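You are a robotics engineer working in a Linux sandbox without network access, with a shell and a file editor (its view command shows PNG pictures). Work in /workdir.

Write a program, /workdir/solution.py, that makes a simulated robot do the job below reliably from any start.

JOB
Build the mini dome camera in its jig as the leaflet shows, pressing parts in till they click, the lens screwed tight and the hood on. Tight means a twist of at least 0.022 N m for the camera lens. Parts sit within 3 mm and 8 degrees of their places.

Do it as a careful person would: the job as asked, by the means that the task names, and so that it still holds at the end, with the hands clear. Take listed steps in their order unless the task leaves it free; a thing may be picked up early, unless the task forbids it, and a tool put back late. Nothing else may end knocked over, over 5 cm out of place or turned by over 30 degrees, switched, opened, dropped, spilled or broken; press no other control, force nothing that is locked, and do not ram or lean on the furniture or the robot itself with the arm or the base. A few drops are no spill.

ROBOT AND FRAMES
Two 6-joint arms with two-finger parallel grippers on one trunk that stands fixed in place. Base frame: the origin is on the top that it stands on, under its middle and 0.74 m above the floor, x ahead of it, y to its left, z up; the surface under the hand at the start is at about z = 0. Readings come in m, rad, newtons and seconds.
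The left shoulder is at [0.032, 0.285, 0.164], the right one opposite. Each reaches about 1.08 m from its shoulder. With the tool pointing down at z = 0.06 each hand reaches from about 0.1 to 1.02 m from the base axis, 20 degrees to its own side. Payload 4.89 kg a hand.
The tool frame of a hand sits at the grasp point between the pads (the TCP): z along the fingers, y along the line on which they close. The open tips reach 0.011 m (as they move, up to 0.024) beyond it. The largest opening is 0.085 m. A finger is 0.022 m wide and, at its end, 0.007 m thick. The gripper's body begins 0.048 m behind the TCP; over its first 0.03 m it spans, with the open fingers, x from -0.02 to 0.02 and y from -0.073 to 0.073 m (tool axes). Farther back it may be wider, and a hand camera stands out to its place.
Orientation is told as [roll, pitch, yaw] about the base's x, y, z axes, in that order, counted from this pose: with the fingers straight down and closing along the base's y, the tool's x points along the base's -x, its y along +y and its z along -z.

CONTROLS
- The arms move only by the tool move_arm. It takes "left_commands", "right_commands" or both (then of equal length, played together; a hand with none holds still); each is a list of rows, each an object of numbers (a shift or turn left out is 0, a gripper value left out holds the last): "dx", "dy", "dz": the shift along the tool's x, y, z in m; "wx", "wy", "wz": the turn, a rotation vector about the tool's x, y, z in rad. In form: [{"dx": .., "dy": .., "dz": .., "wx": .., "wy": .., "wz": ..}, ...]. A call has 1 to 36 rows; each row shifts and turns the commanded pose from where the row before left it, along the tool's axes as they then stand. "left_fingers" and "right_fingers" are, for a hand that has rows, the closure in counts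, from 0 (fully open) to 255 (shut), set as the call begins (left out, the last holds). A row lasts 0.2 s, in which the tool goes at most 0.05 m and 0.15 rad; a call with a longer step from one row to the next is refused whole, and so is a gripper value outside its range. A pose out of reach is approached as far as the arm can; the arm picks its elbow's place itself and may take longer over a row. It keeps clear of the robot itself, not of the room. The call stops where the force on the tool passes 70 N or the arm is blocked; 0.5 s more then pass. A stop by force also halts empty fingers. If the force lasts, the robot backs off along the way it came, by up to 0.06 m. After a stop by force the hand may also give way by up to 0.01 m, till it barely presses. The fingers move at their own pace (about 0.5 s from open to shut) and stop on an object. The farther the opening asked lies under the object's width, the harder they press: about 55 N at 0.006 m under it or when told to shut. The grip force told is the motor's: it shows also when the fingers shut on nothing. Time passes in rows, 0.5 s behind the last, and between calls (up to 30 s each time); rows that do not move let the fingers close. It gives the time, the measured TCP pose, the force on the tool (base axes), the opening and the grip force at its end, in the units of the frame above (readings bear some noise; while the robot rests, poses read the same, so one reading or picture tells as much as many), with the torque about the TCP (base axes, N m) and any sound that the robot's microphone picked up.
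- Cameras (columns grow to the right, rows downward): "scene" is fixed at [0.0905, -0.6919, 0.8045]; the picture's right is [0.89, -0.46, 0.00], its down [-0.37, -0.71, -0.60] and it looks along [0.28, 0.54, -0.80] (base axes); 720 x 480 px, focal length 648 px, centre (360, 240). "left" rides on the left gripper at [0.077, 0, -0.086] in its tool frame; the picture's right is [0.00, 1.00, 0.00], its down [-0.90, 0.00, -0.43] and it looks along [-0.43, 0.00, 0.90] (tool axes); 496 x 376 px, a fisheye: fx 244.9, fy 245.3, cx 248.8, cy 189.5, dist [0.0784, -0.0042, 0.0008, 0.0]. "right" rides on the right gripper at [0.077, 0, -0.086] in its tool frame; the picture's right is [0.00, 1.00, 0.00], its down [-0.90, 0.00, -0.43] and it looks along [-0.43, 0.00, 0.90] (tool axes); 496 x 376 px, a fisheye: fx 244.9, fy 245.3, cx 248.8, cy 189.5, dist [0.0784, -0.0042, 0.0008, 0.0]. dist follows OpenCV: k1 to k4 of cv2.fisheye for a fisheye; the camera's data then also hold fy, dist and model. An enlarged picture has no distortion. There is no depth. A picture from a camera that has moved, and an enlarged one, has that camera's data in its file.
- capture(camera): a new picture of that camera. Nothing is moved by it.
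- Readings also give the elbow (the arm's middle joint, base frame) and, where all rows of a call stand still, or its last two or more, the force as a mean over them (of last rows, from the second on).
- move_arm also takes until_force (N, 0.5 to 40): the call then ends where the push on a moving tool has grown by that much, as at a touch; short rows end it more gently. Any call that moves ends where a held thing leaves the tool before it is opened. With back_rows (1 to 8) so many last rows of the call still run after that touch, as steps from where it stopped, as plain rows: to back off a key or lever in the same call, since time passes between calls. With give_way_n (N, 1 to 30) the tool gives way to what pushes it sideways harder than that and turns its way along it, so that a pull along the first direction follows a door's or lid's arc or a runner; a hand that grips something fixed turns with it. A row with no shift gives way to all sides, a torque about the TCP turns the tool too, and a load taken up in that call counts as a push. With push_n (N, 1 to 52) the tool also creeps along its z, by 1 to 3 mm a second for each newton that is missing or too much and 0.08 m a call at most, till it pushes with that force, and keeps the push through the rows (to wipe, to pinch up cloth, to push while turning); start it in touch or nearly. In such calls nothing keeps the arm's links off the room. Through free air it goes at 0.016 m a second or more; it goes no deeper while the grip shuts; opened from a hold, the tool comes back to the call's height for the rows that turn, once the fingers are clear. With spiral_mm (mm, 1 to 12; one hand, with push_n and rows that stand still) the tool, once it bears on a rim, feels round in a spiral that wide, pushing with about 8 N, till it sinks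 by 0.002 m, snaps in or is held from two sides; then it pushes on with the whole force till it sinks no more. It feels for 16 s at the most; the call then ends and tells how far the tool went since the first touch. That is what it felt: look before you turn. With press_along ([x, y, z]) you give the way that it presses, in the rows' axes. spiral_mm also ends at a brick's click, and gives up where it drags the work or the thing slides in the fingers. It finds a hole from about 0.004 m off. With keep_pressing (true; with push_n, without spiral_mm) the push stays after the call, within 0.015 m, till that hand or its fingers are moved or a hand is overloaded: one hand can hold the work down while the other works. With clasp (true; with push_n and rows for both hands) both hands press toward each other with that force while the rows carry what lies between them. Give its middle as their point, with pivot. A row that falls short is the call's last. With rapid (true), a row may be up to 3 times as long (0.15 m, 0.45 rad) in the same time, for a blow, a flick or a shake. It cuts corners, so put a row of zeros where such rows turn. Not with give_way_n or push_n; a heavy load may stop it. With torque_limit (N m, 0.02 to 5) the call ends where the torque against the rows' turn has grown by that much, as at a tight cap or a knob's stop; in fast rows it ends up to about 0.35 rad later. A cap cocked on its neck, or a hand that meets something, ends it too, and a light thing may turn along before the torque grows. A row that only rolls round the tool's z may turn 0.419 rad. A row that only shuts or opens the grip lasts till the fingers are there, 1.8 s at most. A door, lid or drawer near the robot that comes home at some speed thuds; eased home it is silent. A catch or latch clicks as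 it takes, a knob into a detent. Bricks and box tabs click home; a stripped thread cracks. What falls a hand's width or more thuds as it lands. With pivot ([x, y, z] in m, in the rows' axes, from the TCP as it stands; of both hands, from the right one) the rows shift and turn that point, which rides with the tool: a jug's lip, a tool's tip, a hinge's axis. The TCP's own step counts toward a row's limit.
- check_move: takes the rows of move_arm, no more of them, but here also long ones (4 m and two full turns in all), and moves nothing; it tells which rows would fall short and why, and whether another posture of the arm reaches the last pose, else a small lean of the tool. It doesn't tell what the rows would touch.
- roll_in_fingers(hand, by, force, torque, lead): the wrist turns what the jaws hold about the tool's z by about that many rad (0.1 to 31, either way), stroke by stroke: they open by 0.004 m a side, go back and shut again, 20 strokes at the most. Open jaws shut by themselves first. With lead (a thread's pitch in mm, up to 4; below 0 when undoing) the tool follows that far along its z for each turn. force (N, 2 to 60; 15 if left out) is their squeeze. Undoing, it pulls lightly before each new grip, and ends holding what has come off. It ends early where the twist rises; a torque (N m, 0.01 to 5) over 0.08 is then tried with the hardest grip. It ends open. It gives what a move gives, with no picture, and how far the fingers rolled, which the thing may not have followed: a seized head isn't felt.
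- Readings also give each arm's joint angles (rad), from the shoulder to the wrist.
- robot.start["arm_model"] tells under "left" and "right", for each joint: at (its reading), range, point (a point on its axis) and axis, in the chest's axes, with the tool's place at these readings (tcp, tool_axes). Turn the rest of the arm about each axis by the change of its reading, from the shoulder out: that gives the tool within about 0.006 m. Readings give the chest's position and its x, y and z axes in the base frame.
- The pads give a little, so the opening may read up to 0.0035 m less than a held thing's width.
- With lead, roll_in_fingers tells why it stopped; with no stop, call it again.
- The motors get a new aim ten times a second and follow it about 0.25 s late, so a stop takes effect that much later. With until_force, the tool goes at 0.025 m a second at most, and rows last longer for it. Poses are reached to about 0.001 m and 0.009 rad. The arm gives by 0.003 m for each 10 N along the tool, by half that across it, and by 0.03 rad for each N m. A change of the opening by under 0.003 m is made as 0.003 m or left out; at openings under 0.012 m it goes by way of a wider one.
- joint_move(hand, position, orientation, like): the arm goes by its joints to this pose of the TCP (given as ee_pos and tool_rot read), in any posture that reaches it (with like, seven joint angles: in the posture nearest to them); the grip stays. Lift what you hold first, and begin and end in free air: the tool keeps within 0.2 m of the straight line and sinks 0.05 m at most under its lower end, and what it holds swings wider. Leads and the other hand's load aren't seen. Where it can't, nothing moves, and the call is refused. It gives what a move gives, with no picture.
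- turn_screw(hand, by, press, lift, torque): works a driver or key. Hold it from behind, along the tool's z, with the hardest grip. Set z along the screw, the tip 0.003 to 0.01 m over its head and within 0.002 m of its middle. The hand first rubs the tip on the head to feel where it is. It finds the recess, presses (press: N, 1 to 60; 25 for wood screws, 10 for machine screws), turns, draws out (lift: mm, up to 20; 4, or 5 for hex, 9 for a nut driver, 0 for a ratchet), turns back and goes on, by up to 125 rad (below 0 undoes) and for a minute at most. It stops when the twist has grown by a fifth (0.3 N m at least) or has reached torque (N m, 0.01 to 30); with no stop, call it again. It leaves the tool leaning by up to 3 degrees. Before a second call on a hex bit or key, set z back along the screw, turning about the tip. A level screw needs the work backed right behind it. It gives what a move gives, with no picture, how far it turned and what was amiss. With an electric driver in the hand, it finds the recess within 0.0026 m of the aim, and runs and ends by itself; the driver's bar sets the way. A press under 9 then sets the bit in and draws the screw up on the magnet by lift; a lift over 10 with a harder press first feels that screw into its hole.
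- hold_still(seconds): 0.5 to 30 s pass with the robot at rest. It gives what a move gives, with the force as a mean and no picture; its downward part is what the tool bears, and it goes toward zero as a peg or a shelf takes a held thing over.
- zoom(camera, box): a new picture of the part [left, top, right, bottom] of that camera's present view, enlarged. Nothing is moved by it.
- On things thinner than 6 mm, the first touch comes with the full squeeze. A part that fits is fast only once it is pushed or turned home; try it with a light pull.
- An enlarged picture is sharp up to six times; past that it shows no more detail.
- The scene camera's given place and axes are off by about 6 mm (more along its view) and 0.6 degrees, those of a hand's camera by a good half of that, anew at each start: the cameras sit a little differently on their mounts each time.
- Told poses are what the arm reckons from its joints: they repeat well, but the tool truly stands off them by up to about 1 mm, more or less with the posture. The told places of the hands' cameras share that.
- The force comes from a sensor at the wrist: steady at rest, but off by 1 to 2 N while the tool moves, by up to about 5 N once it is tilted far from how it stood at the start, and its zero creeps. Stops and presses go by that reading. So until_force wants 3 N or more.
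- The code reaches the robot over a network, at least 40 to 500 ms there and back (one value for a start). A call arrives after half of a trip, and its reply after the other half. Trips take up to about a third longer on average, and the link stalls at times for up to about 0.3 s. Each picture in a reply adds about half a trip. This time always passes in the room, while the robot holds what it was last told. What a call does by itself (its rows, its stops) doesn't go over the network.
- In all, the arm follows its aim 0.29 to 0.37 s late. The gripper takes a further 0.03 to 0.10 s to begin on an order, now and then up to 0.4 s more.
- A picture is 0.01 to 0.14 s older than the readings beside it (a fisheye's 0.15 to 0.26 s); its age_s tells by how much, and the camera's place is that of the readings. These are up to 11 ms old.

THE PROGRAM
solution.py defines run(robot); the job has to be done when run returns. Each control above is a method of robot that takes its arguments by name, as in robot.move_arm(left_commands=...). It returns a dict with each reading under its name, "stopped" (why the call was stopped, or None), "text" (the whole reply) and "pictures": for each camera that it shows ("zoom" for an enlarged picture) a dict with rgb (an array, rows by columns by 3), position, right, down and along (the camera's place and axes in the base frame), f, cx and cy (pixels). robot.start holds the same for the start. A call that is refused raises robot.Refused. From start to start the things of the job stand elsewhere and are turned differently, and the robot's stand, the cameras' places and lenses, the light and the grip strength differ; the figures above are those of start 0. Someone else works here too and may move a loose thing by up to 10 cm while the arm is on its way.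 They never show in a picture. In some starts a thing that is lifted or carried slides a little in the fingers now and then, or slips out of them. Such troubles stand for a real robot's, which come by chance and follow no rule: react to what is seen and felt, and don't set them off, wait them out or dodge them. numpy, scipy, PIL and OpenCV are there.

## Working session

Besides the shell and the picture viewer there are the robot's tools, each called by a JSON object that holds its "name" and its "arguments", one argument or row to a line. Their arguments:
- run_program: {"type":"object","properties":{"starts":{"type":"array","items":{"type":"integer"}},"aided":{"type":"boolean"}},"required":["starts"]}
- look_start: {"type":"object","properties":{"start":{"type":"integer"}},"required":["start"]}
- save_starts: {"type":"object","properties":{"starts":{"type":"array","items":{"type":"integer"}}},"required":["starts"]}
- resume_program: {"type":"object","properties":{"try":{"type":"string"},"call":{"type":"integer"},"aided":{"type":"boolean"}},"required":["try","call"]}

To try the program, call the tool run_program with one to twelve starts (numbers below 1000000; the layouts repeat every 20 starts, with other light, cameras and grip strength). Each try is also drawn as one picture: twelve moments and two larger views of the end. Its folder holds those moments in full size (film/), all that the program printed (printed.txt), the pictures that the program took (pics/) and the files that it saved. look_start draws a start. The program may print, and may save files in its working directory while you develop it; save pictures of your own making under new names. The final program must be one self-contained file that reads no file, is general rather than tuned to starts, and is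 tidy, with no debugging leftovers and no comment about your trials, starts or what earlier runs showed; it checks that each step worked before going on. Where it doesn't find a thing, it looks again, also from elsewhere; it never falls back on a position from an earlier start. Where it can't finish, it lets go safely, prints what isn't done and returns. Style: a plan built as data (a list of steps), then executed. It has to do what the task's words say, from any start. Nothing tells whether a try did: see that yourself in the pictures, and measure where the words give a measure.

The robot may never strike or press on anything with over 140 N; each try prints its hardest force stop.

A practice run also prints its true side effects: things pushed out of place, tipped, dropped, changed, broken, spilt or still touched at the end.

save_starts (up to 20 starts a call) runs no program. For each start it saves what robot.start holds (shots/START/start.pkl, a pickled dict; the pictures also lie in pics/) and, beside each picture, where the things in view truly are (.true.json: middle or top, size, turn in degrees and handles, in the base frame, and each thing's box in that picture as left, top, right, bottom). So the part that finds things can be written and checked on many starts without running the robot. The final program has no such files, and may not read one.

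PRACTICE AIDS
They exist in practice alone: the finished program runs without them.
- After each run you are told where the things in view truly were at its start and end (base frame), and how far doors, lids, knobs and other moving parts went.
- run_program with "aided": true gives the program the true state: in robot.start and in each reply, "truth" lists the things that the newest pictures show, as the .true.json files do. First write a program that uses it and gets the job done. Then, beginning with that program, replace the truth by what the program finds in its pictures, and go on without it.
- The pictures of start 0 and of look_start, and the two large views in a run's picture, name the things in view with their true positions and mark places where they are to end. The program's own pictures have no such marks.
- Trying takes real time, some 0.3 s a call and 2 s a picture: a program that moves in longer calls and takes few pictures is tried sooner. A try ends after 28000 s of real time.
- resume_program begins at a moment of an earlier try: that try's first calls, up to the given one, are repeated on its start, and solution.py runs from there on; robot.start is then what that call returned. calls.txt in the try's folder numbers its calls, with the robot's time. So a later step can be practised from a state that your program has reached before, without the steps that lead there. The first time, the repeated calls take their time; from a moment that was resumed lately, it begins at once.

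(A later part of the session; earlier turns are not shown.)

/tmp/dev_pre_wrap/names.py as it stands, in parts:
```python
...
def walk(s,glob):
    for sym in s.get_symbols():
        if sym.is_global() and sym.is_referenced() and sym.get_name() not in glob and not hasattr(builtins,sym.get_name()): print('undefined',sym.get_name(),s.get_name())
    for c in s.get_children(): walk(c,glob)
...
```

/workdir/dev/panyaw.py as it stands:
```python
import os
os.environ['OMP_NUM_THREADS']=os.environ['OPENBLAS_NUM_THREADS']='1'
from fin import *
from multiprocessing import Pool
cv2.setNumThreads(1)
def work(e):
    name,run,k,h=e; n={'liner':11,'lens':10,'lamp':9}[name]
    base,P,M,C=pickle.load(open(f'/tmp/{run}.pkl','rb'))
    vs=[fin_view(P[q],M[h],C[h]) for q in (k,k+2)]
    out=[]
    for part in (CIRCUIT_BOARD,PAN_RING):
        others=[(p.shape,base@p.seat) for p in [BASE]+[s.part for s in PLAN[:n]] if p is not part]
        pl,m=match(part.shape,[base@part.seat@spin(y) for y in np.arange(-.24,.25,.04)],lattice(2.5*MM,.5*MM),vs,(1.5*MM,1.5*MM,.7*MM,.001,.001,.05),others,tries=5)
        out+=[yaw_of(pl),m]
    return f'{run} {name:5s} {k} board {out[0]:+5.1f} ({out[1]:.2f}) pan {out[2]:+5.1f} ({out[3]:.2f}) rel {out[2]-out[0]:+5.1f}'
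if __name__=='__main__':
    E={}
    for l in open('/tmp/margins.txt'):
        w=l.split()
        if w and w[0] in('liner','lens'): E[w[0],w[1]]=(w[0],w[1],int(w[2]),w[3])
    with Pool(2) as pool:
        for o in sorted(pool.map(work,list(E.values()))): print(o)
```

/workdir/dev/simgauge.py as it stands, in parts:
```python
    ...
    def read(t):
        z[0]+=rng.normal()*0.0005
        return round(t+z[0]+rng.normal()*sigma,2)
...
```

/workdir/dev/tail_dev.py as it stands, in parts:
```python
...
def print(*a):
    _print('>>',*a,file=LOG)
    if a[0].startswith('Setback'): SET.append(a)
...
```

{"name": "run_program", "arguments": {
  "starts": [1005,1004,1007,1011,1012,1016,1009,1018],
  "aided": false
}}

```text
start 1005: the program ran to its end; ended at 1473 s after 795 calls; force stops 0; side effects: none; picture: runs/067_start1005/film.png
truly, at the start (base frame, m): sealing ring middle [0.42, 0.215, 0.018], turned -90.0 degrees; infrared lamp ring middle [0.4, -0.25, 0.021], turned -90.0 degrees; dome liner middle [0.326, -0.35, 0.022], turned -78.0 degrees; round circuit board middle [0.42, 0.08, 0.025], turned -70.0 degrees; power module middle [0.52, 0.259, 0.003], turned -166.0 degrees; speaker middle [0.291, 0.076, 0.015], turned 6.0 degrees; microphone middle [0.313, 0.243, 0.012], turned -172.0 degrees; pan ring middle [0.305, -0.195, 0.024], turned -75.0 degrees; camera eyeball middle [0.484, -0.314, 0.022], turned 70.0 degrees; image sensor middle [0.49, -0.258, 0.017], turned -53.0 degrees; camera lens middle [0.493, 0.003, 0.016], turned 93.0 degrees; mini dome hood middle [0.446, -0.091, 0.047], turned 66.0 degrees; dome leaflet middle [0.629, -0.04, 0.133], turned -91.0 degrees; dome kit board middle [0.355, -0.07, 0.011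], turned -90.0 degrees; mini dome base middle [0.302, -0.07, 0.024], turned -90.0 degrees
truly, at the end (base frame, m): sealing ring middle [0.296, -0.071, 0.02], turned -94.0 degrees; infrared lamp ring middle [0.296, -0.071, 0.072], turned -152.0 degrees; dome liner middle [0.295, -0.071, 0.054], turned -44.0 degrees; round circuit board middle [0.296, -0.07, 0.029], turned -90.0 degrees; power module middle [0.296, -0.104, 0.032], turned 90.0 degrees; speaker middle [0.295, -0.037, 0.03], turned 10.0 degrees; microphone middle [0.319, -0.047, 0.031], turned 165.0 degrees; pan ring middle [0.296, -0.07, 0.05], turned -92.0 degrees; camera eyeball middle [0.296, -0.07, 0.055], turned 88.0 degrees; image sensor middle [0.296, -0.07, 0.072], turned -91.0 degrees; camera lens middle [0.296, -0.07, 0.082], turned 88.0 degrees; mini dome hood middle [0.296, -0.07, 0.06], turned 59.0 degrees
The sealing ring is in.
The circuit board is in.
The microphone is in.
Setback: the fingers didn't get round the speaker.
The speaker is in.
The power module is in.
The pan ring is in.
The eyeball is in.
The image sensor is in.
The lamp ring is in.
The lens is tight, at a twist of 0.048 N m.
The lens is in.
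The liner is in.
The hood is in.

start 1004: the program ran to its end; ended at 1680 s after 843 calls; force stops 0; side effects: none; picture: runs/067_start1004/film.png
truly, at the start (base frame, m): sealing ring middle [0.42, 0.215, 0.018], turned -90.0 degrees; infrared lamp ring middle [0.4, -0.25, 0.021], turned -90.0 degrees; dome liner middle [0.322, -0.386, 0.022], turned -51.0 degrees; round circuit board middle [0.42, 0.08, 0.025], turned -70.0 degrees; power module middle [0.349, 0.004, 0.011], turned -32.0 degrees; speaker middle [0.32, 0.216, 0.015], turned -158.0 degrees; microphone middle [0.275, 0.057, 0.012], turned -20.0 degrees; pan ring middle [0.312, -0.164, 0.024], turned 97.0 degrees; camera eyeball middle [0.329, -0.253, 0.022], turned -179.0 degrees; image sensor middle [0.448, -0.263, 0.017], turned -139.0 degrees; camera lens middle [0.431, -0.17, 0.016], turned -48.0 degrees; mini dome hood middle [0.455, -0.042, 0.047], turned 82.0 degrees; dome leaflet middle [0.625, -0.089, 0.133], turned -90.0 degrees; dome kit board middle [0.355, -0.07, 0.011], turned -90.0 degrees; mini dome base middle [0.302, -0.07, 0.024], turned -90.0 degrees
truly, at the end (base frame, m): sealing ring middle [0.296, -0.069, 0.02], turned -97.0 degrees; infrared lamp ring middle [0.296, -0.069, 0.072], turned -121.0 degrees; dome liner middle [0.296, -0.069, 0.054], turned -12.0 degrees; round circuit board middle [0.295, -0.069, 0.029], turned -91.0 degrees; power module middle [0.295, -0.103, 0.032], turned 89.0 degrees; speaker middle [0.296, -0.036, 0.03], turned -167.0 degrees; microphone middle [0.319, -0.046, 0.031], turned 36.0 degrees; pan ring middle [0.295, -0.069, 0.05], turned 89.0 degrees; camera eyeball middle [0.295, -0.069, 0.055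], turned -91.0 degrees; image sensor middle [0.295, -0.069, 0.072], turned 180.0 degrees; camera lens middle [0.295, -0.069, 0.082], turned -56.0 degrees; mini dome hood middle [0.295, -0.069, 0.06], turned 69.0 degrees
The sealing ring is in.
The circuit board is in.
Setback: the fingers didn't get round the microphone.
The microphone is in.
The speaker is in.
The power module is in.
The pan ring is in.
The eyeball is in.
The image sensor is in.
The lamp ring is in.
The lens is tight, at a twist of 0.042 N m.
The lens is in.
The liner is in.
Setback: the hood slipped out of the fingers.
The hood is in.

start 1007: the program ran to its end; ended at 1530 s after 839 calls; force stops 0; side effects: none; picture: runs/067_start1007/film.png
truly, at the start (base frame, m): sealing ring middle [0.37, 0.262, 0.028], turned -90.0 degrees; infrared lamp ring middle [0.35, -0.2, 0.021], turned -90.0 degrees; dome liner middle [0.397, -0.274, 0.022], turned -52.0 degrees; round circuit board middle [0.362, 0.19, 0.023], turned -91.0 degrees; power module middle [0.216, 0.173, 0.011], turned -168.0 degrees; speaker middle [0.232, 0.13, 0.015], turned -161.0 degrees; microphone middle [0.25, 0.254, 0.012], turned -144.0 degrees; pan ring middle [0.255, -0.145, 0.024], turned -75.0 degrees; camera eyeball middle [0.276, -0.305, 0.022], turned -38.0 degrees; image sensor middle [0.354, -0.159, 0.017], turned -129.0 degrees; camera lens middle [0.394, -0.156, 0.016], turned -45.0 degrees; mini dome hood middle [0.398, -0.049, 0.047], turned 81.0 degrees; dome leaflet middle [0.576, -0.025, 0.133], turned -91.0 degrees; teal t-shirt middle [0.321, 0.664, 0.046], its own corners (two of the hem, then the upper outer ends) [[0.364, 0.762, 0.002], [0.345, 0.73, 0.001], [0.281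, 0.76, 0.031], [0.296, 0.76, 0.004]], the middle of its top edge [0.3, 0.605, 0.079], 12% lying open; dome kit board middle [0.305, -0.02, 0.011], turned -90.0 degrees
truly, at the end (base frame, m): sealing ring middle [0.246, -0.019, 0.02], turned -104.0 degrees; infrared lamp ring middle [0.246, -0.019, 0.072], turned -156.0 degrees; dome liner middle [0.245, -0.019, 0.054], turned -15.0 degrees; round circuit board middle [0.246, -0.019, 0.029], turned -93.0 degrees; power module middle [0.244, -0.053, 0.032], turned 87.0 degrees; speaker middle [0.247, 0.014, 0.03], turned -169.0 degrees; microphone middle [0.27, 0.003, 0.031], turned 165.0 degrees; pan ring middle [0.246, -0.019, 0.05], turned -96.0 degrees; camera eyeball middle [0.246, -0.019, 0.055], turned 84.0 degrees; image sensor middle [0.246, -0.019, 0.072], turned 174.0 degrees; camera lens middle [0.246, -0.019, 0.082], turned -33.0 degrees; mini dome hood middle [0.246, -0.019, 0.06], turned 72.0 degrees
Setback: the sealing ring slipped out of the fingers.
The sealing ring is in.
The circuit board is in.
The microphone is in.
The speaker is in.
The power module is in.
The pan ring is in.
The eyeball is in.
The image sensor is in.
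The lamp ring is in.
The lens is tight, at a twist of 0.048 N m.
The lens is in.
The liner is in.
The hood is in.

start 1011: the program ran to its end; ended at 1832 s after 872 calls; force stops 0; side effects: none; picture: runs/067_start1011/film.png
truly, at the start (base frame, m): sealing ring middle [0.37, 0.165, 0.018], turned -90.0 degrees; infrared lamp ring middle [0.35, -0.3, 0.021], turned -90.0 degrees; dome liner middle [0.267, -0.242, 0.022], turned -7.0 degrees; round circuit board middle [0.418, -0.012, 0.015], turned 90.0 degrees; power module middle [0.446, 0.13, 0.011], turned -139.0 degrees; speaker middle [0.306, -0.021, 0.015], turned -117.0 degrees; microphone middle [0.453, 0.183, 0.012], turned 103.0 degrees; pan ring middle [0.343, -0.49, 0.022], turned 174.0 degrees; camera eyeball middle [0.223, -0.325, 0.022], turned 139.0 degrees; image sensor middle [0.365, -0.232, 0.017], turned -78.0 degrees; camera lens middle [0.447, -0.22, 0.016], turned 49.0 degrees; mini dome hood middle [0.39, -0.12, 0.047], turned -90.0 degrees; dome leaflet middle [0.575, -0.131, 0.133], turned -91.0 degrees; dome kit board middle [0.305, -0.12, 0.011], turned -90.0 degrees; mini dome base middle [0.252, -0.12, 0.024], turned -90.0 degrees
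truly, at the end (base frame, m): sealing ring middle [0.245, -0.119, 0.02], turned -99.0 degrees; infrared lamp ring middle [0.245, -0.119, 0.072], turned -62.0 degrees; dome liner middle [0.245, -0.119, 0.054], turned 32.0 degrees; round circuit board middle [0.245, -0.119, 0.029], turned -92.0 degrees; power module middle [0.244, -0.153, 0.032], turned 89.0 degrees; speaker middle [0.246, -0.086, 0.03], turned -117.0 degrees; microphone middle [0.269, -0.097, 0.031], turned -167.0 degrees; pan ring middle [0.245, -0.119, 0.05], turned -92.0 degrees; camera eyeball middle [0.245, -0.119, 0.055], turned 88.0 degrees; image sensor middle [0.245, -0.119, 0.072], turned -92.0 degrees; camera lens middle [0.245, -0.119, 0.082], turned 56.0 degrees; mini dome hood middle [0.245, -0.119, 0.06], turned -98.0 degrees
The sealing ring is in.
The circuit board is in.
The microphone is in.
The speaker is in.
The power module is in.
Setback: the fingers didn't get round the pan ring.
Setback: the pan ring slipped out of the fingers.
The pan ring is in.
Setback: the fingers didn't get round the eyeball.
The eyeball is in.
The image sensor is in.
The lamp ring is in.
The lens is tight, at a twist of 0.053 N m.
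The lens is in.
The liner is in.
Setback: the hood slipped out of the fingers.
The hood is in.

start 1012: the program ran to its end; ended at 1868 s after 915 calls; force stops 0; side effects: none; picture: runs/067_start1012/film.png
truly, at the start (base frame, m): sealing ring middle [0.37, 0.115, 0.018], turned -90.0 degrees; infrared lamp ring middle [0.35, -0.35, 0.021], turned -90.0 degrees; dome liner middle [0.325, -0.48, 0.022], turned -81.0 degrees; round circuit board middle [0.37, -0.02, 0.025], turned -70.0 degrees; power module middle [0.252, -0.322, 0.011], turned 98.0 degrees; speaker middle [0.242, -0.002, 0.015], turned -135.0 degrees; microphone middle [0.278, -0.24, 0.012], turned -150.0 degrees; pan ring middle [0.242, -0.491, 0.024], turned -16.0 degrees; camera eyeball middle [0.399, -0.556, 0.015], turned 139.0 degrees; image sensor middle [0.425, -0.372, 0.017], turned 64.0 degrees; camera lens middle [0.432, -0.305, 0.016], turned -63.0 degrees; mini dome hood middle [0.39, -0.17, 0.047], turned -90.0 degrees; dome leaflet middle [0.575, -0.122, 0.133], turned -89.0 degrees; dome kit board middle [0.305, -0.17, 0.011], turned -90.0 degrees; mini dome base middle [0.252, -0.17, 0.024], turned -90.0 degrees
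truly, at the end (base frame, m): sealing ring middle [0.246, -0.169, 0.02], turned -119.0 degrees; infrared lamp ring middle [0.246, -0.17, 0.072], turned -65.0 degrees; dome liner middle [0.246, -0.17, 0.054], turned -131.0 degrees; round circuit board middle [0.246, -0.17, 0.029], turned -90.0 degrees; power module middle [0.246, -0.204, 0.032], turned -90.0 degrees; speaker middle [0.246, -0.137, 0.03], turned -139.0 degrees; microphone middle [0.269, -0.146, 0.031], turned -165.0 degrees; pan ring middle [0.246, -0.17, 0.05], turned -96.0 degrees; camera eyeball middle [0.246, -0.17, 0.055], turned 84.0 degrees; image sensor middle [0.246, -0.17, 0.072], turned 84.0 degrees; camera lens middle [0.246, -0.17, 0.082], turned -71.0 degrees; mini dome hood middle [0.246, -0.17, 0.06], turned -94.0 degrees
The sealing ring is in.
The circuit board is in.
The microphone is in.
The speaker is in.
The power module is in.
The pan ring is in.
The eyeball is in.
The image sensor is in.
The lamp ring is in.
Setback: the lens doesn't lie in its seat.
Setback: the lens doesn't go into its seat.
Setback: the lens doesn't go into its seat.
The lens is tight, at a twist of 0.060 N m.
The lens is in.
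The liner is in.
The hood is in.

start 1016: the program ran to its end; ended at 1750 s after 867 calls; force stops 0; side effects: none; picture: runs/067_start1016/film.png
truly, at the start (base frame, m): sealing ring middle [0.42, 0.312, 0.028], turned -91.0 degrees; infrared lamp ring middle [0.4, -0.15, 0.021], turned -90.0 degrees; dome liner middle [0.305, -0.095, 0.022], turned -42.0 degrees; round circuit board middle [0.429, 0.233, 0.023], turned 50.0 degrees; power module middle [0.373, 0.397, 0.008], turned 90.0 degrees; speaker middle [0.311, 0.352, 0.015], turned -70.0 degrees; microphone middle [0.309, 0.296, 0.012], turned 159.0 degrees; pan ring middle [0.36, -0.336, 0.022], turned 175.0 degrees; camera eyeball middle [0.526, -0.261, 0.015], turned -68.0 degrees; image sensor middle [0.476, -0.065, 0.017], turned 101.0 degrees; camera lens middle [0.483, -0.097, 0.016], turned -179.0 degrees; mini dome hood middle [0.44, 0.03, 0.047], turned -90.0 degrees; dome leaflet middle [0.62, 0.03, 0.133], turned -90.0 degrees; dome kit board middle [0.355, 0.03, 0.011], turned -90.0 degrees; mini dome base middle [0.302, 0.03, 0.024], turned -90.0 degrees; teal t-shirt middle [0.371, 0.714, 0.046], its own corners (two of the hem, then the upper outer ends) [[0.414, 0.812, 0.002], [0.395, 0.78, 0.001], [0.331, 0.81, 0.031], [0.346, 0.81, 0.004]], the middle of its top edge [0.35, 0.655, 0.079], 12% lying open
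truly, at the end (base frame, m): sealing ring middle [0.295, 0.031, 0.02], turned -99.0 degrees; infrared lamp ring middle [0.295, 0.03, 0.072], turned 176.0 degrees; dome liner middle [0.295, 0.031, 0.054], turned 1.0 degrees; round circuit board middle [0.295, 0.031, 0.029], turned -93.0 degrees; power module middle [0.294, -0.003, 0.032], turned -92.0 degrees; speaker middle [0.297, 0.064, 0.03], turned -78.0 degrees; microphone middle [0.32, 0.053, 0.031], turned 73.0 degrees; pan ring middle [0.295, 0.031, 0.05], turned -94.0 degrees; camera eyeball middle [0.295, 0.031, 0.055], turned -94.0 degrees; image sensor middle [0.295, 0.03, 0.072], turned 176.0 degrees; camera lens middle [0.295, 0.03, 0.082], turned 156.0 degrees; mini dome hood middle [0.295, 0.031, 0.06], turned -98.0 degrees
The sealing ring is in.
The circuit board is in.
The microphone is in.
The speaker is in.
The power module is in.
The pan ring is in.
The eyeball is in.
The image sensor is in.
The lamp ring is in.
The lens is tight, at a twist of 0.045 N m.
The lens is in.
The liner is in.
The hood is in.

start 1009: the program ran to its end; ended at 1750 s after 872 calls; force stops 0; side effects: none; picture: runs/067_start1009/film.png
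truly, at the start (base frame, m): sealing ring middle [0.42, 0.265, 0.018], turned -90.0 degrees; infrared lamp ring middle [0.4, -0.2, 0.021], turned -90.0 degrees; dome liner middle [0.469, -0.267, 0.022], turned -173.0 degrees; round circuit board middle [0.42, 0.13, 0.025], turned -70.0 degrees; power module middle [0.493, 0.229, 0.011], turned 137.0 degrees; speaker middle [0.303, 0.323, 0.015], turned 125.0 degrees; microphone middle [0.323, 0.116, 0.012], turned -177.0 degrees; pan ring middle [0.345, -0.131, 0.024], turned -80.0 degrees; camera eyeball middle [0.451, -0.352, 0.022], turned 97.0 degrees; image sensor middle [0.4, -0.13, 0.017], turned -78.0 degrees; camera lens middle [0.441, -0.123, 0.016], turned -166.0 degrees; mini dome hood middle [0.44, -0.02, 0.047], turned -90.0 degrees; dome leaflet middle [0.623, -0.086, 0.133], turned -89.0 degrees; dome kit board middle [0.355, -0.02, 0.011], turned -90.0 degrees; mini dome base middle [0.302, -0.02, 0.024], turned -90.0 degrees; teal t-shirt middle [0.371, 0.664, 0.046], its own corners (two of the hem, then the upper outer ends) [[0.414, 0.762, 0.002], [0.395, 0.73, 0.001], [0.331, 0.76, 0.031], [0.346, 0.76, 0.004]], the middle of its top edge [0.35, 0.605, 0.079], 12% lying open
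truly, at the end (base frame, m): sealing ring middle [0.295, -0.02, 0.02], turned -97.0 degrees; infrared lamp ring middle [0.296, -0.019, 0.072], turned 176.0 degrees; dome liner middle [0.296, -0.019, 0.054], turned -126.0 degrees; round circuit board middle [0.296, -0.019, 0.029], turned -91.0 degrees; power module middle [0.295, -0.053, 0.032], turned 89.0 degrees; speaker middle [0.296, 0.014, 0.03], turned 19.0 degrees; microphone middle [0.32, 0.003, 0.031], turned -166.0 degrees; pan ring middle [0.296, -0.019, 0.05], turned -93.0 degrees; camera eyeball middle [0.296, -0.019, 0.055], turned -93.0 degrees; image sensor middle [0.296, -0.019, 0.072], turned -94.0 degrees; camera lens middle [0.296, -0.019, 0.082], turned -173.0 degrees; mini dome hood middle [0.296, -0.019, 0.06], turned -97.0 degrees
The sealing ring is in.
The circuit board is in.
The microphone is in.
Setback: the speaker slipped out of the fingers.
The speaker is in.
The power module is in.
Setback: the fingers didn't get round the pan ring.
The pan ring is in.
The eyeball is in.
The image sensor is in.
The lamp ring is in.
The lens is tight, at a twist of 0.048 N m.
The lens is in.
The liner is in.
The hood is in.

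start 1018: the program ran to its end; ended at 1638 s after 827 calls; force stops 0; side effects: none; picture: runs/067_start1018/film.png
truly, at the start (base frame, m): sealing ring middle [0.37, 0.165, 0.018], turned -90.0 degrees; infrared lamp ring middle [0.35, -0.3, 0.021], turned -90.0 degrees; dome liner middle [0.326, -0.411, 0.022], turned -47.0 degrees; round circuit board middle [0.341, 0.08, 0.021], turned 143.0 degrees; power module middle [0.218, 0.053, 0.011], turned -76.0 degrees; speaker middle [0.249, 0.025, 0.015], turned 28.0 degrees; microphone middle [0.287, 0.194, 0.012], turned 108.0 degrees; pan ring middle [0.211, -0.404, 0.024], turned 112.0 degrees; camera eyeball middle [0.291, -0.267, 0.022], turned 141.0 degrees; image sensor middle [0.451, -0.205, 0.017], turned 175.0 degrees; camera lens middle [0.333, -0.052, 0.016], turned 110.0 degrees; mini dome hood middle [0.396, -0.128, 0.047], turned 88.0 degrees; dome leaflet middle [0.577, -0.088, 0.133], turned -90.0 degrees; dome kit board middle [0.305, -0.12, 0.011], turned -90.0 degrees; mini dome base middle [0.252, -0.12, 0.024], turned -90.0 degrees
truly, at the end (base frame, m): sealing ring middle [0.245, -0.12, 0.02], turned -119.0 degrees; infrared lamp ring middle [0.245, -0.12, 0.072], turned -31.0 degrees; dome liner middle [0.245, -0.119, 0.054], turned -3.0 degrees; round circuit board middle [0.245, -0.119, 0.029], turned -89.0 degrees; power module middle [0.245, -0.153, 0.032], turned 90.0 degrees; speaker middle [0.244, -0.086, 0.03], turned -43.0 degrees; microphone middle [0.268, -0.096, 0.031], turned -164.0 degrees; pan ring middle [0.245, -0.119, 0.05], turned 91.0 degrees; camera eyeball middle [0.245, -0.119, 0.055], turned -89.0 degrees; image sensor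 middle [0.245, -0.119, 0.072], turned -179.0 degrees; camera lens middle [0.245, -0.119, 0.082], turned 107.0 degrees; mini dome hood middle [0.245, -0.119, 0.06], turned 80.0 degrees
The sealing ring is in.
The circuit board is in.
The microphone is in.
The speaker is in.
The power module is in.
Setback: the fingers didn't get round the pan ring.
The pan ring is in.
The eyeball is in.
The image sensor is in.
The lamp ring is in.
The lens is tight, at a twist of 0.042 N m.
The lens is in.
The liner is in.
The hood is in.
```

```bash
cd /workdir/dev; timeout 300 python3 margins.py 2 067; grep "start1012" /tmp/margins.txt; timeout 170 python3 panyaw.py; awk '$1>=330{printf "%s:%.1f%s ",$1,$2-p,($4=="zoom"?"z":"")} {p=$2}' ../runs/067_start1012/calls.txt
```

```text
sealing ring   067_start1012   58 left  m 0.83 lat 0.5 dz +0.1 lean 0.004 rise +0.3 seated True
lamp ring      067_start1012  380 right m 0.69 lat 2.6 dz +0.2 lean 0.002 rise +0.2 astray True
lens           067_start1012  407 right m 0.55 lat 2.8 dz +1.2 lean 0.074 rise +2.0 astray False
lens           067_start1012  409 right m 0.55 lat 2.8 dz +1.2 lean 0.080 rise +2.1 astray False
lens           067_start1012  411 right m 0.57 lat 2.8 dz +1.3 lean 0.075 rise +2.1 astray False
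lens           067_start1012  413 right m 0.74 lat 1.8 dz +0.8 lean 0.003 rise +0.9 seated True
lens           067_start1012  509 right m 0.55 lat 3.1 dz +1.0 lean 0.066 rise +1.8 astray False
liner          067_start1012  875 right m 0.59 lat 2.0 dz -0.0 lean 0.020 rise +0.6 seated True
067_start1004 lens  401 board  -0.4 (0.28) pan  -0.7 (0.71) rel  -0.3
067_start1004 liner 778 board  -2.1 (0.46) pan  -2.8 (0.44) rel  -0.7
067_start1005 lens  393 board  -1.5 (0.26) pan  -0.8 (0.74) rel  +0.7
067_start1005 liner 752 board  -1.2 (0.50) pan  -3.6 (0.47) rel  -2.4
067_start1007 lens  424 board  -0.8 (0.25) pan  -0.7 (0.75) rel  +0.1
067_start1007 liner 794 board  -7.3 (0.54) pan -10.4 (0.51) rel  -3.2
067_start1009 lens  466 board  -1.0 (0.33) pan  -0.3 (0.73) rel  +0.7
067_start1009 liner 822 board  -7.4 (0.60) pan  -9.4 (0.55) rel  -2.0
067_start1011 lens  438 board  -0.2 (0.27) pan  -0.0 (0.74) rel  +0.2
067_start1011 liner 810 board  -7.2 (0.54) pan  -7.1 (0.50) rel  +0.1
067_start1012 lens  509 board  +0.1 (0.31) pan  +0.7 (0.67) rel  +0.6
067_start1012 liner 875 board  +0.1 (0.48) pan  -6.3 (0.42) rel  -6.4
067_start1016 lens  461 board  +0.7 (0.40) pan  +0.3 (0.78) rel  -0.4
067_start1016 liner 822 board  -7.8 (0.59) pan  -9.5 (0.53) rel  -1.7
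067_start1018 lens  428 board  +1.9 (0.42) pan  +2.0 (0.78) rel  +0.1
067_start1018 liner 788 board  +1.5 (0.55) pan  +1.5 (0.54) rel  +0.0
330:5.3 331:2.7 332:2.6 333:2.7 334:2.1 335:1.8 336:2.2 337:1.7 338:3.4 339:0.2z 340:0.4z 341:2.5 342:1.8 343:2.7 344:2.8 345:2.6 346:1.6 347:1.4 348:1.5 349:1.6 350:1.6 351:1.7 352:3.2 353:0.2z 354:4.8 355:0.2z 356:5.3 357:0.2z 358:5.2 359:2.8 360:2.6 361:2.7 362:2.1 363:1.6 364:2.2 365:3.0 366:0.3z 367:0.4z 368:2.4 369:1.6 370:2.7 371:2.7 372:2.6 373:1.9 374:1.4 375:1.5 376:1.4 377:1.7 378:1.6 379:2.7 380:0.2z 381:3.6 382:0.2z 383:4.1 384:0.2z 385:4.8 386:0.2z 387:6.0 388:0.2z 389:5.2 390:2.7 391:2.6 392:2.6 393:1.9 394:1.6 395:2.2 396:3.3 397:0.2z 398:0.4z 399:2.6 400:1.8 401:2.6 402:2.7 403:1.6 404:1.8 405:1.7 406:2.8 407:0.2z 408:3.4 409:0.2z 410:4.0 411:0.2z 412:3.3 413:0.2z 414:7.6 415:0.3z 416:5.3 417:2.6 418:1.9 419:1.8 420:2.4 421:2.7 422:0.2z 423:0.4z 424:2.4 425:1.7 426:1.6 427:0.2z 428:0.5z 429:2.4 430:1.5 431:1.7 432:0.2z 433:0.3z 434:2.5 435:1.8 436:2.7 437:2.6 438:2.7 439:1.2 440:1.7 441:2.8 442:2.2 443:1.6 444:1.7 445:2.4 446:0.2z 447:3.5 448:0.3z 449:5.0 450:0.3z 451:5.2 452:2.6 453:1.8 454:1.7 455:2.2 456:2.6 457:0.3z 458:0.4z 459:2.5 460:1.5 461:1.6 462:0.2z 463:0.4z 464:2.5 465:1.6 466:1.7 467:0.1z 468:0.4z 469:2.5 470:1.6 471:1.6 472:2.9 473:2.0 474:1.7 475:1.6 476:2.5 477:0.2z 478:3.4 479:0.2z 480:5.1 481:0.2z 482:5.2 483:2.7 484:2.1 485:1.8 486:2.5 487:2.7 488:0.2z 489:0.4z 490:2.4 491:1.6 492:1.7 493:0.2z 494:0.4z 495:2.4 496:1.7 497:1.6 498:0.2z 499:0.4z 500:2.5 501:1.8 502:2.6 503:2.7 504:2.7 505:1.4 506:1.6 507:1.7 508:2.9 509:0.2z 510:3.4 511:0.1z 512:3.4 513:0.3z 514:3.3 515:1.4 516:1.5 517:1.5 518:1.4 519:1.4 520:1.5 521:1.4 522:1.5 523:1.4 524:1.5 525:1.4 526:1.5 527:2.6 528:2.7 529:1.4 530:1.8 531:1.5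 532:1.4 533:1.5 534:1.4 535:1.5 536:1.5 537:1.7 538:1.4 539:1.5 540:1.4 541:1.4 542:1.4 543:1.5 544:2.1 545:1.8 546:3.5 547:2.6 548:1.5 549:1.8 550:1.5 551:1.4 552:1.5 553:1.5 554:1.4 555:1.4 556:1.5 557:1.4 558:1.5 559:1.5 560:1.4 561:1.5 562:2.1 563:2.1 564:1.4 565:2.1 566:1.4 567:2.1 568:3.5 569:2.6 570:2.6 571:1.5 572:1.9 573:1.5 574:1.4 575:1.4 576:1.5 577:1.4 578:1.5 579:1.5 580:1.4 581:1.5 582:1.4 583:1.5 584:2.1 585:3.4 586:2.6 587:1.4 588:1.9 589:1.4 590:1.4 591:1.6 592:1.4 593:1.4 594:1.5 595:1.4 596:1.4 597:1.5 598:1.4 599:1.5 600:2.0 601:3.5 602:2.6 603:2.7 604:1.4 605:2.3 606:1.4 607:1.5 608:1.5 609:1.5 610:1.4 611:1.5 612:1.4 613:1.5 614:1.5 615:1.4 616:1.5 617:1.4 618:1.5 619:2.0 620:3.6 621:2.7 622:2.6 623:1.5 624:1.8 625:1.5 626:1.4 627:1.5 628:1.4 629:1.5 630:1.5 631:1.5 632:1.4 633:1.5 634:1.4 635:1.4 636:1.4 637:1.5 638:1.4 639:1.5 640:1.4 641:1.4 642:2.1 643:3.7 644:2.7 645:1.5 646:1.9 647:1.4 648:1.4 649:1.5 650:1.5 651:1.4 652:1.4 653:1.5 654:1.4 655:1.4 656:1.5 657:1.4 658:2.1 659:3.4 660:2.7 661:2.6 662:1.5 663:1.9 664:1.4 665:1.5 666:1.4 667:1.5 668:1.4 669:1.5 670:1.4 671:1.4 672:1.6 673:1.5 674:1.4 675:1.5 676:1.4 677:1.4 678:1.5 679:1.4 680:1.5 681:1.8 682:3.7 683:2.6 684:2.7 685:1.5 686:1.8 687:1.5 688:1.4 689:1.4 690:1.5 691:1.4 692:1.5 693:1.4 694:1.5 695:1.4 696:1.5 697:1.6 698:2.1 699:3.4 700:2.7 701:2.7 702:1.4 703:1.8 704:1.5 705:1.4 706:1.4 707:1.5 708:2.1 709:2.1 710:1.5 711:1.4 712:2.1 713:1.5 714:1.4 715:2.1 716:3.4 717:2.7 718:2.7 719:2.6 720:1.5 721:1.8 722:1.5 723:1.4 724:1.5 725:1.5 726:1.4 727:1.4 728:1.5 729:1.4 730:1.4 731:1.5 732:1.4 733:1.5 734:1.5 735:1.5 736:1.4 737:1.4 738:1.5 739:1.4 740:2.0 741:3.7 742:2.7 743:2.7 744:1.4 745:2.3 746:1.4 747:1.5 748:1.4 749:1.5 750:1.4 751:1.5 752:1.5 753:1.6 754:1.4 755:1.5 756:1.5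 757:1.8 758:3.5 759:2.7 760:2.6 761:2.7 762:1.5 763:1.8 764:1.5 765:1.5 766:1.4 767:1.5 768:1.4 769:1.4 770:1.4 771:1.5 772:1.5 773:1.4 774:1.5 775:1.5 776:1.4 777:1.6 778:1.4 779:1.5 780:1.4 781:1.4 782:1.5 783:1.4 784:1.5 785:1.4 786:1.4 787:1.5 788:1.5 789:2.0 790:1.5 791:1.4 792:1.5 793:1.4 794:2.1 795:1.5 796:1.4 797:2.3 798:1.5 799:1.4 800:1.4 801:1.5 802:2.1 803:1.5 804:2.1 805:3.4 806:2.7 807:2.7 808:1.5 809:1.9 810:1.4 811:1.5 812:1.5 813:1.4 814:1.5 815:1.4 816:1.5 817:1.4 818:1.4 819:1.5 820:2.0 821:1.5 822:2.1 823:1.5 824:1.4 825:2.1 826:1.4 827:2.1 828:2.1 829:2.1 830:2.1 831:1.4 832:2.1 833:2.1 834:2.7 835:1.4 836:1.4 837:1.5 838:1.5 839:1.4 840:1.5 841:1.5 842:1.4 843:1.5 844:1.4 845:1.5 846:1.4 847:1.5 848:1.6 849:4.7 850:0.3z 851:3.4 852:0.2z 853:4.4 854:0.2z 855:5.2 856:2.6 857:2.7 858:1.9 859:1.6 860:2.7 861:1.4 862:3.8 863:0.2z 864:0.4z 865:2.4 866:3.0 867:2.7 868:2.6 869:1.5 870:1.4 871:1.4 872:1.7 873:1.6 874:3.9 875:0.2z 876:3.4 877:0.2z 878:4.2 879:0.2z 880:3.4 881:0.2z 882:5.4 883:0.2z 884:5.2 885:2.7 886:2.6 887:2.7 888:1.8 889:1.9 890:2.2 891:1.7 892:2.9 893:0.1z 894:0.4z 895:1.6 896:4.9 897:2.7 898:2.7 899:2.7 900:1.5 901:1.5 902:1.4 903:1.5 904:1.4 905:1.4 906:2.1 907:1.6 908:3.1 909:2.2 910:1.6 911:1.7 912:1.6 913:1.6 914:1.7 915:5.0 
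```

```bash
cd /workdir; cmp solution.py dev/solution_067.txt && echo "same as 067"; nproc; ls; ls -d */ | head; for d in $(ls -d tries/06[0-9]* runs/06[0-9]* 2>/dev/null); do echo "$d $(stat -c '%w | %y' $d | cut -c12-19,49-58) $(wc -l < $d/calls.txt 2>/dev/null)"; done
```

```text
same as 067
2
dev
pics
runs
shots
solution.py
start0
tab.py
tab2.py
dev/
pics/
runs/
shots/
start0/
runs/060_start803 04:40:19 04:43:19. 431
runs/061_start803 04:43:38 04:49:23. 545
runs/062_start800 04:49:56 05:21:01. 761
runs/062_start804 04:49:56 05:22:39. 785
runs/062_start805 04:50:05 05:19:19. 728
runs/062_start807 04:49:56 05:19:41. 793
runs/062_start808 04:50:05 05:23:13. 839
runs/062_start809 04:49:56 05:10:27. 443
runs/063_start809 05:49:54 06:24:54. 813
runs/063_start909 05:49:43 06:24:10. 763
runs/063_start910 05:49:53 06:30:05. 782
runs/063_start913 05:49:43 06:22:54. 774
runs/063_start914 05:49:43 06:24:29. 831
runs/063_start915 05:49:43 06:26:27. 771
runs/063_start917 05:49:53 06:25:50. 747
runs/063_start919 05:49:54 06:29:17. 801
runs/064_start900 06:31:25 07:06:31. 789
runs/064_start901 06:31:24 07:05:29. 814
runs/064_start902 06:31:14 07:03:54. 804
runs/064_start903 06:31:15 07:06:06. 845
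runs/064_start905 06:31:25 07:06:29. 759
runs/064_start906 06:31:15 07:03:54. 767
runs/064_start908 06:31:15 07:02:35. 787
runs/064_start918 06:31:26 07:06:06. 813
runs/065_start905 07:13:08 07:36:05. 594
runs/066_start905 07:36:27 07:40:47. 714
runs/067_start1004 07:46:47 08:25:24. 843
runs/067_start1005 07:47:02 08:20:47. 795
runs/067_start1007 07:47:01 08:22:09. 839
runs/067_start1009 07:46:44 08:26:29. 872
runs/067_start1011 07:47:02 08:27:13. 872
runs/067_start1012 07:46:47 08:31:03. 915
runs/067_start1016 07:47:02 08:27:14. 867
runs/067_start1018 07:46:46 08:24:01. 827
```

```bash
cd /workdir; python3 - <<'E'
import os,glob,subprocess,collections
g=collections.defaultdict(list)
for d in sorted(glob.glob('runs/*_start*')):
    try:
        n=sum(1 for _ in open(d+'/calls.txt'))
    except Exception: continue
    b=int(subprocess.check_output(['stat','-c','%W',d])); e=os.path.getmtime(d+'/calls.txt')
    g[os.path.basename(d)[:3]].append((n,round((e-b)/60)))
for k,v in g.items():
    if max(n for n,_ in v)>600: print(k,len(v),v)
E
```

```text
026 3 [(507, -29982684), (7221, -29982684), (636, -29982684)]
028 5 [(844, -29982698), (174, -29982698), (451, -29982698), (723, -29982698), (747, -29982698)]
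029 6 [(813, -29982746), (759, -29982746), (365, -29982746), (785, -29982746), (106, -29982746), (865, -29982746)]
030 1 [(1008, -29982800)]
032 6 [(718, -29982857), (778, -29982856), (688, -29982856), (713, -29982856), (781, -29982857), (362, -29982856)]
033 9 [(762, -29982895), (787, -29982895), (800, -29982895), (753, -29982895), (747, -29982895), (34, -29982895), (761, -29982895), (790, -29982895), (317, -29982895)]
034 8 [(733, -29982944), (754, -29982944), (370, -29982944), (195, -29982944), (679, -29982944), (173, -29982944), (158, -29982944), (326, -29982944)]
035 8 [(743, -29983004), (755, -29983004), (837, -29983004), (833, -29983004), (768, -29983004), (790, -29983004), (778, -29983004), (822, -29983004)]
037 7 [(1274, -29983109), (233, -29983109), (962, -29983109), (943, -29983109), (851, -29983109), (1014, -29983109), (930, -29983109)]
040 6 [(448, -29983458), (950, -29983458), (828, -29983458), (902, -29983458), (869, -29983458), (500, -29983458)]
041 1 [(778, -29983510)]
042 7 [(767, -29983566), (768, -29983566), (715, -29983566), (316, -29983566), (780, -29983566), (728, -29983566), (778, -29983566)]
043 8 [(859, -29983613), (838, -29983613), (837, -29983613), (813, -29983613), (774, -29983613), (788, -29983613), (811, -29983613), (860, -29983613)]
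044 8 [(743, -29983662), (812, -29983662), (808, -29983662), (849, -29983662), (754, -29983662), (746, -29983662), (738, -29983662), (745, -29983662)]
045 1 [(773, -29983703)]
046 1 [(757, -29983740)]
047 6 [(748, -29983743), (803, -29983743), (753, -29983743), (767, -29983743), (746, -29983743), (810, -29983743)]
048 6 [(738, -29983785), (789, -29983785), (750, -29983785), (795, -29983785), (527, -29983785), (791, -29983785)]
052 1 [(747, -29983842)]
053 1 [(761, -29983869)]
054 1 [(882, -29983883)]
055 8 [(773, -29983900), (879, -29983900), (897, -29983900), (752, -29983900), (802, -29983899), (779, -29983899), (864, -29983899), (885, -29983899)]
057 1 [(664, -29983956)]
062 6 [(761, -29983970), (785, -29983970), (728, -29983970), (793, -29983970), (839, -29983970), (443, -29983970)]
063 8 [(813, -29984030), (763, -29984030), (782, -29984030), (774, -29984030), (831, -29984030), (771, -29984030), (747, -29984030), (801, -29984030)]
064 8 [(789, -29984071), (814, -29984071), (804, -29984071), (845, -29984071), (759, -29984071), (767, -29984071), (787, -29984071), (813, -29984071)]
066 1 [(714, -29984136)]
067 8 [(843, -29984147), (795, -29984147), (839, -29984147), (872, -29984147), (872, -29984147), (915, -29984147), (867, -29984147), (827, -29984147)]
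```

```bash
cd /workdir; for d in runs/030* runs/041* runs/045* runs/046* runs/047* runs/052* runs/053* runs/054*; do echo "$d $(( ($(stat -c %Y $d) - $(stat -c %W $d))/60 )) min $(wc -l < $d/calls.txt) calls"; done
```

```text
runs/030_start236 41 min 1008 calls
runs/041_start301 29 min 778 calls
runs/045_start705 35 min 773 calls
runs/046_start705 1 min 757 calls
runs/047_start700 31 min 748 calls
runs/047_start701 36 min 803 calls
runs/047_start702 33 min 753 calls
runs/047_start703 31 min 767 calls
runs/047_start704 30 min 746 calls
runs/047_start706 40 min 810 calls
runs/052_start718 25 min 747 calls
runs/053_start718 13 min 761 calls
runs/054_start718 15 min 882 calls
```

```bash
cd /workdir; python3 -c "
import ast;s=open('solution.py').read();t=ast.parse(s)
print('imports',sorted({(n.module if isinstance(n,ast.ImportFrom) else n.names[0].name) for n in ast.walk(t) if isinstance(n,(ast.Import,ast.ImportFrom))}))
print('run defs',[n.lineno for n in t.body if isinstance(n,ast.FunctionDef) and n.name=='run'])"
echo "-- leftovers:"; grep -nEi "\bopen\(|truth|pickle|imread|imwrite|np\.(load|save)|\.save\(|debug|todo|start ?[0-9]+|trial" solution.py
echo "-- end of file:"; tail -n 60 solution.py
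```

```text
imports ['collections', 'copy', 'cv2', 'dataclasses', 'functools', 'itertools', 'numpy', 'numpy.lib.stride_tricks', 'scipy.optimize', 'scipy.spatial', 'scipy.spatial.transform']
run defs [1942]
-- leftovers:
-- end of file:
        gland = self.bench.places[BASE][:3, 3] + board[:3, :3] @ [69 * MM, 0, 1.8 * MM]
        tool = self.over_axis(arm, gland, 10 * MM, yaws)
        self.travel(arm, shifted(tool, 20 * MM * Z), 32 * MM)
        arm.feel_to(tool)
        if distance(arm.tool, tool) < 2 * MM:
            for opening in (22, 16, 10):
                arm.set_opening(opening * MM)
        self.withdraw(arm, 32 * MM)

    def carry_out(self, step):
        self.free_hands()
        if BASE not in self.bench.places:
            self.set_up()
        if step.part not in self.bench.fitted:
            self.insert(step)
        for action in step.then:
            getattr(self, action)(step)

    def clear_away(self):
        self.free_hands()
        for arm in self.arms:
            self.park(arm)


PLAN = [
    Step(RING, ("inspect",), clear=8.5, mouth=8.5, inside=12, drop=8.5, clicks=False),
    Step(CIRCUIT_BOARD, ("inspect", "click"), clear=17, mouth=12, push=6, thumb=(1.9, 22)),
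    Step(MICROPHONE, ("click",), clear=5, mouth=4, push=18, thumb=(14.1, 0)),
    Step(SPEAKER, ("click",), clear=5, mouth=4, push=18, thumb=(13.2, 0)),
    Step(POWER_MODULE, ("click",), clear=6, mouth=5, push=18, thumb=(17.1, 0)),
    Step(PAN_RING, ("click",), clear=8, mouth=5, inside=3, push=18, thumb=(6, 0)),
    Step(EYEBALL, ("click",), clear=20, mouth=8.2, inside=5, push=18, thumb=(28.8, 0)),
    Step(SENSOR, ("click",), clear=7, mouth=6, inside=4, push=18, thumb=(16.9, 0)),
    Step(LAMP, ("inspect", "click"), clear=11, mouth=11, inside=9, drop=1.8, push=4, play=0.27, clicks=False,
         thumb=(10.9, 0)),
    Step(LENS, ("inspect", "screw", "click"), clear=5, mouth=5, inside=3.2, drop=2.3, clicks=False, thumb=(15.6, 0)),
    Step(LINER, ("inspect", "click"), clear=50, mouth=25, inside=20, push=8, clicks=False, thumb=(50.3, 0)),
    Step(HOOD, ("click", "square_up"), clear=69, mouth=6, push=32, thumb=(37, 64)),
]


def persist(action, robot):
    """Begins an action again after each setback; tells whether it came to its end."""
    for _ in range(ATTEMPTS):
        try:
            action()
            return True
        except (Setback, robot.Refused, np.linalg.LinAlgError) as setback:
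            print(f"Setback: {setback}.")
    return False


def run(robot):
    builder = Builder(robot)
    for number, step in enumerate(PLAN):
        if not persist(lambda: builder.carry_out(step), robot):
            print("Not done:", ", ".join(later.part.name for later in PLAN[number:]))
            break
        print(f"The {step.part.name} is in.")
    persist(builder.clear_away, robot)
```

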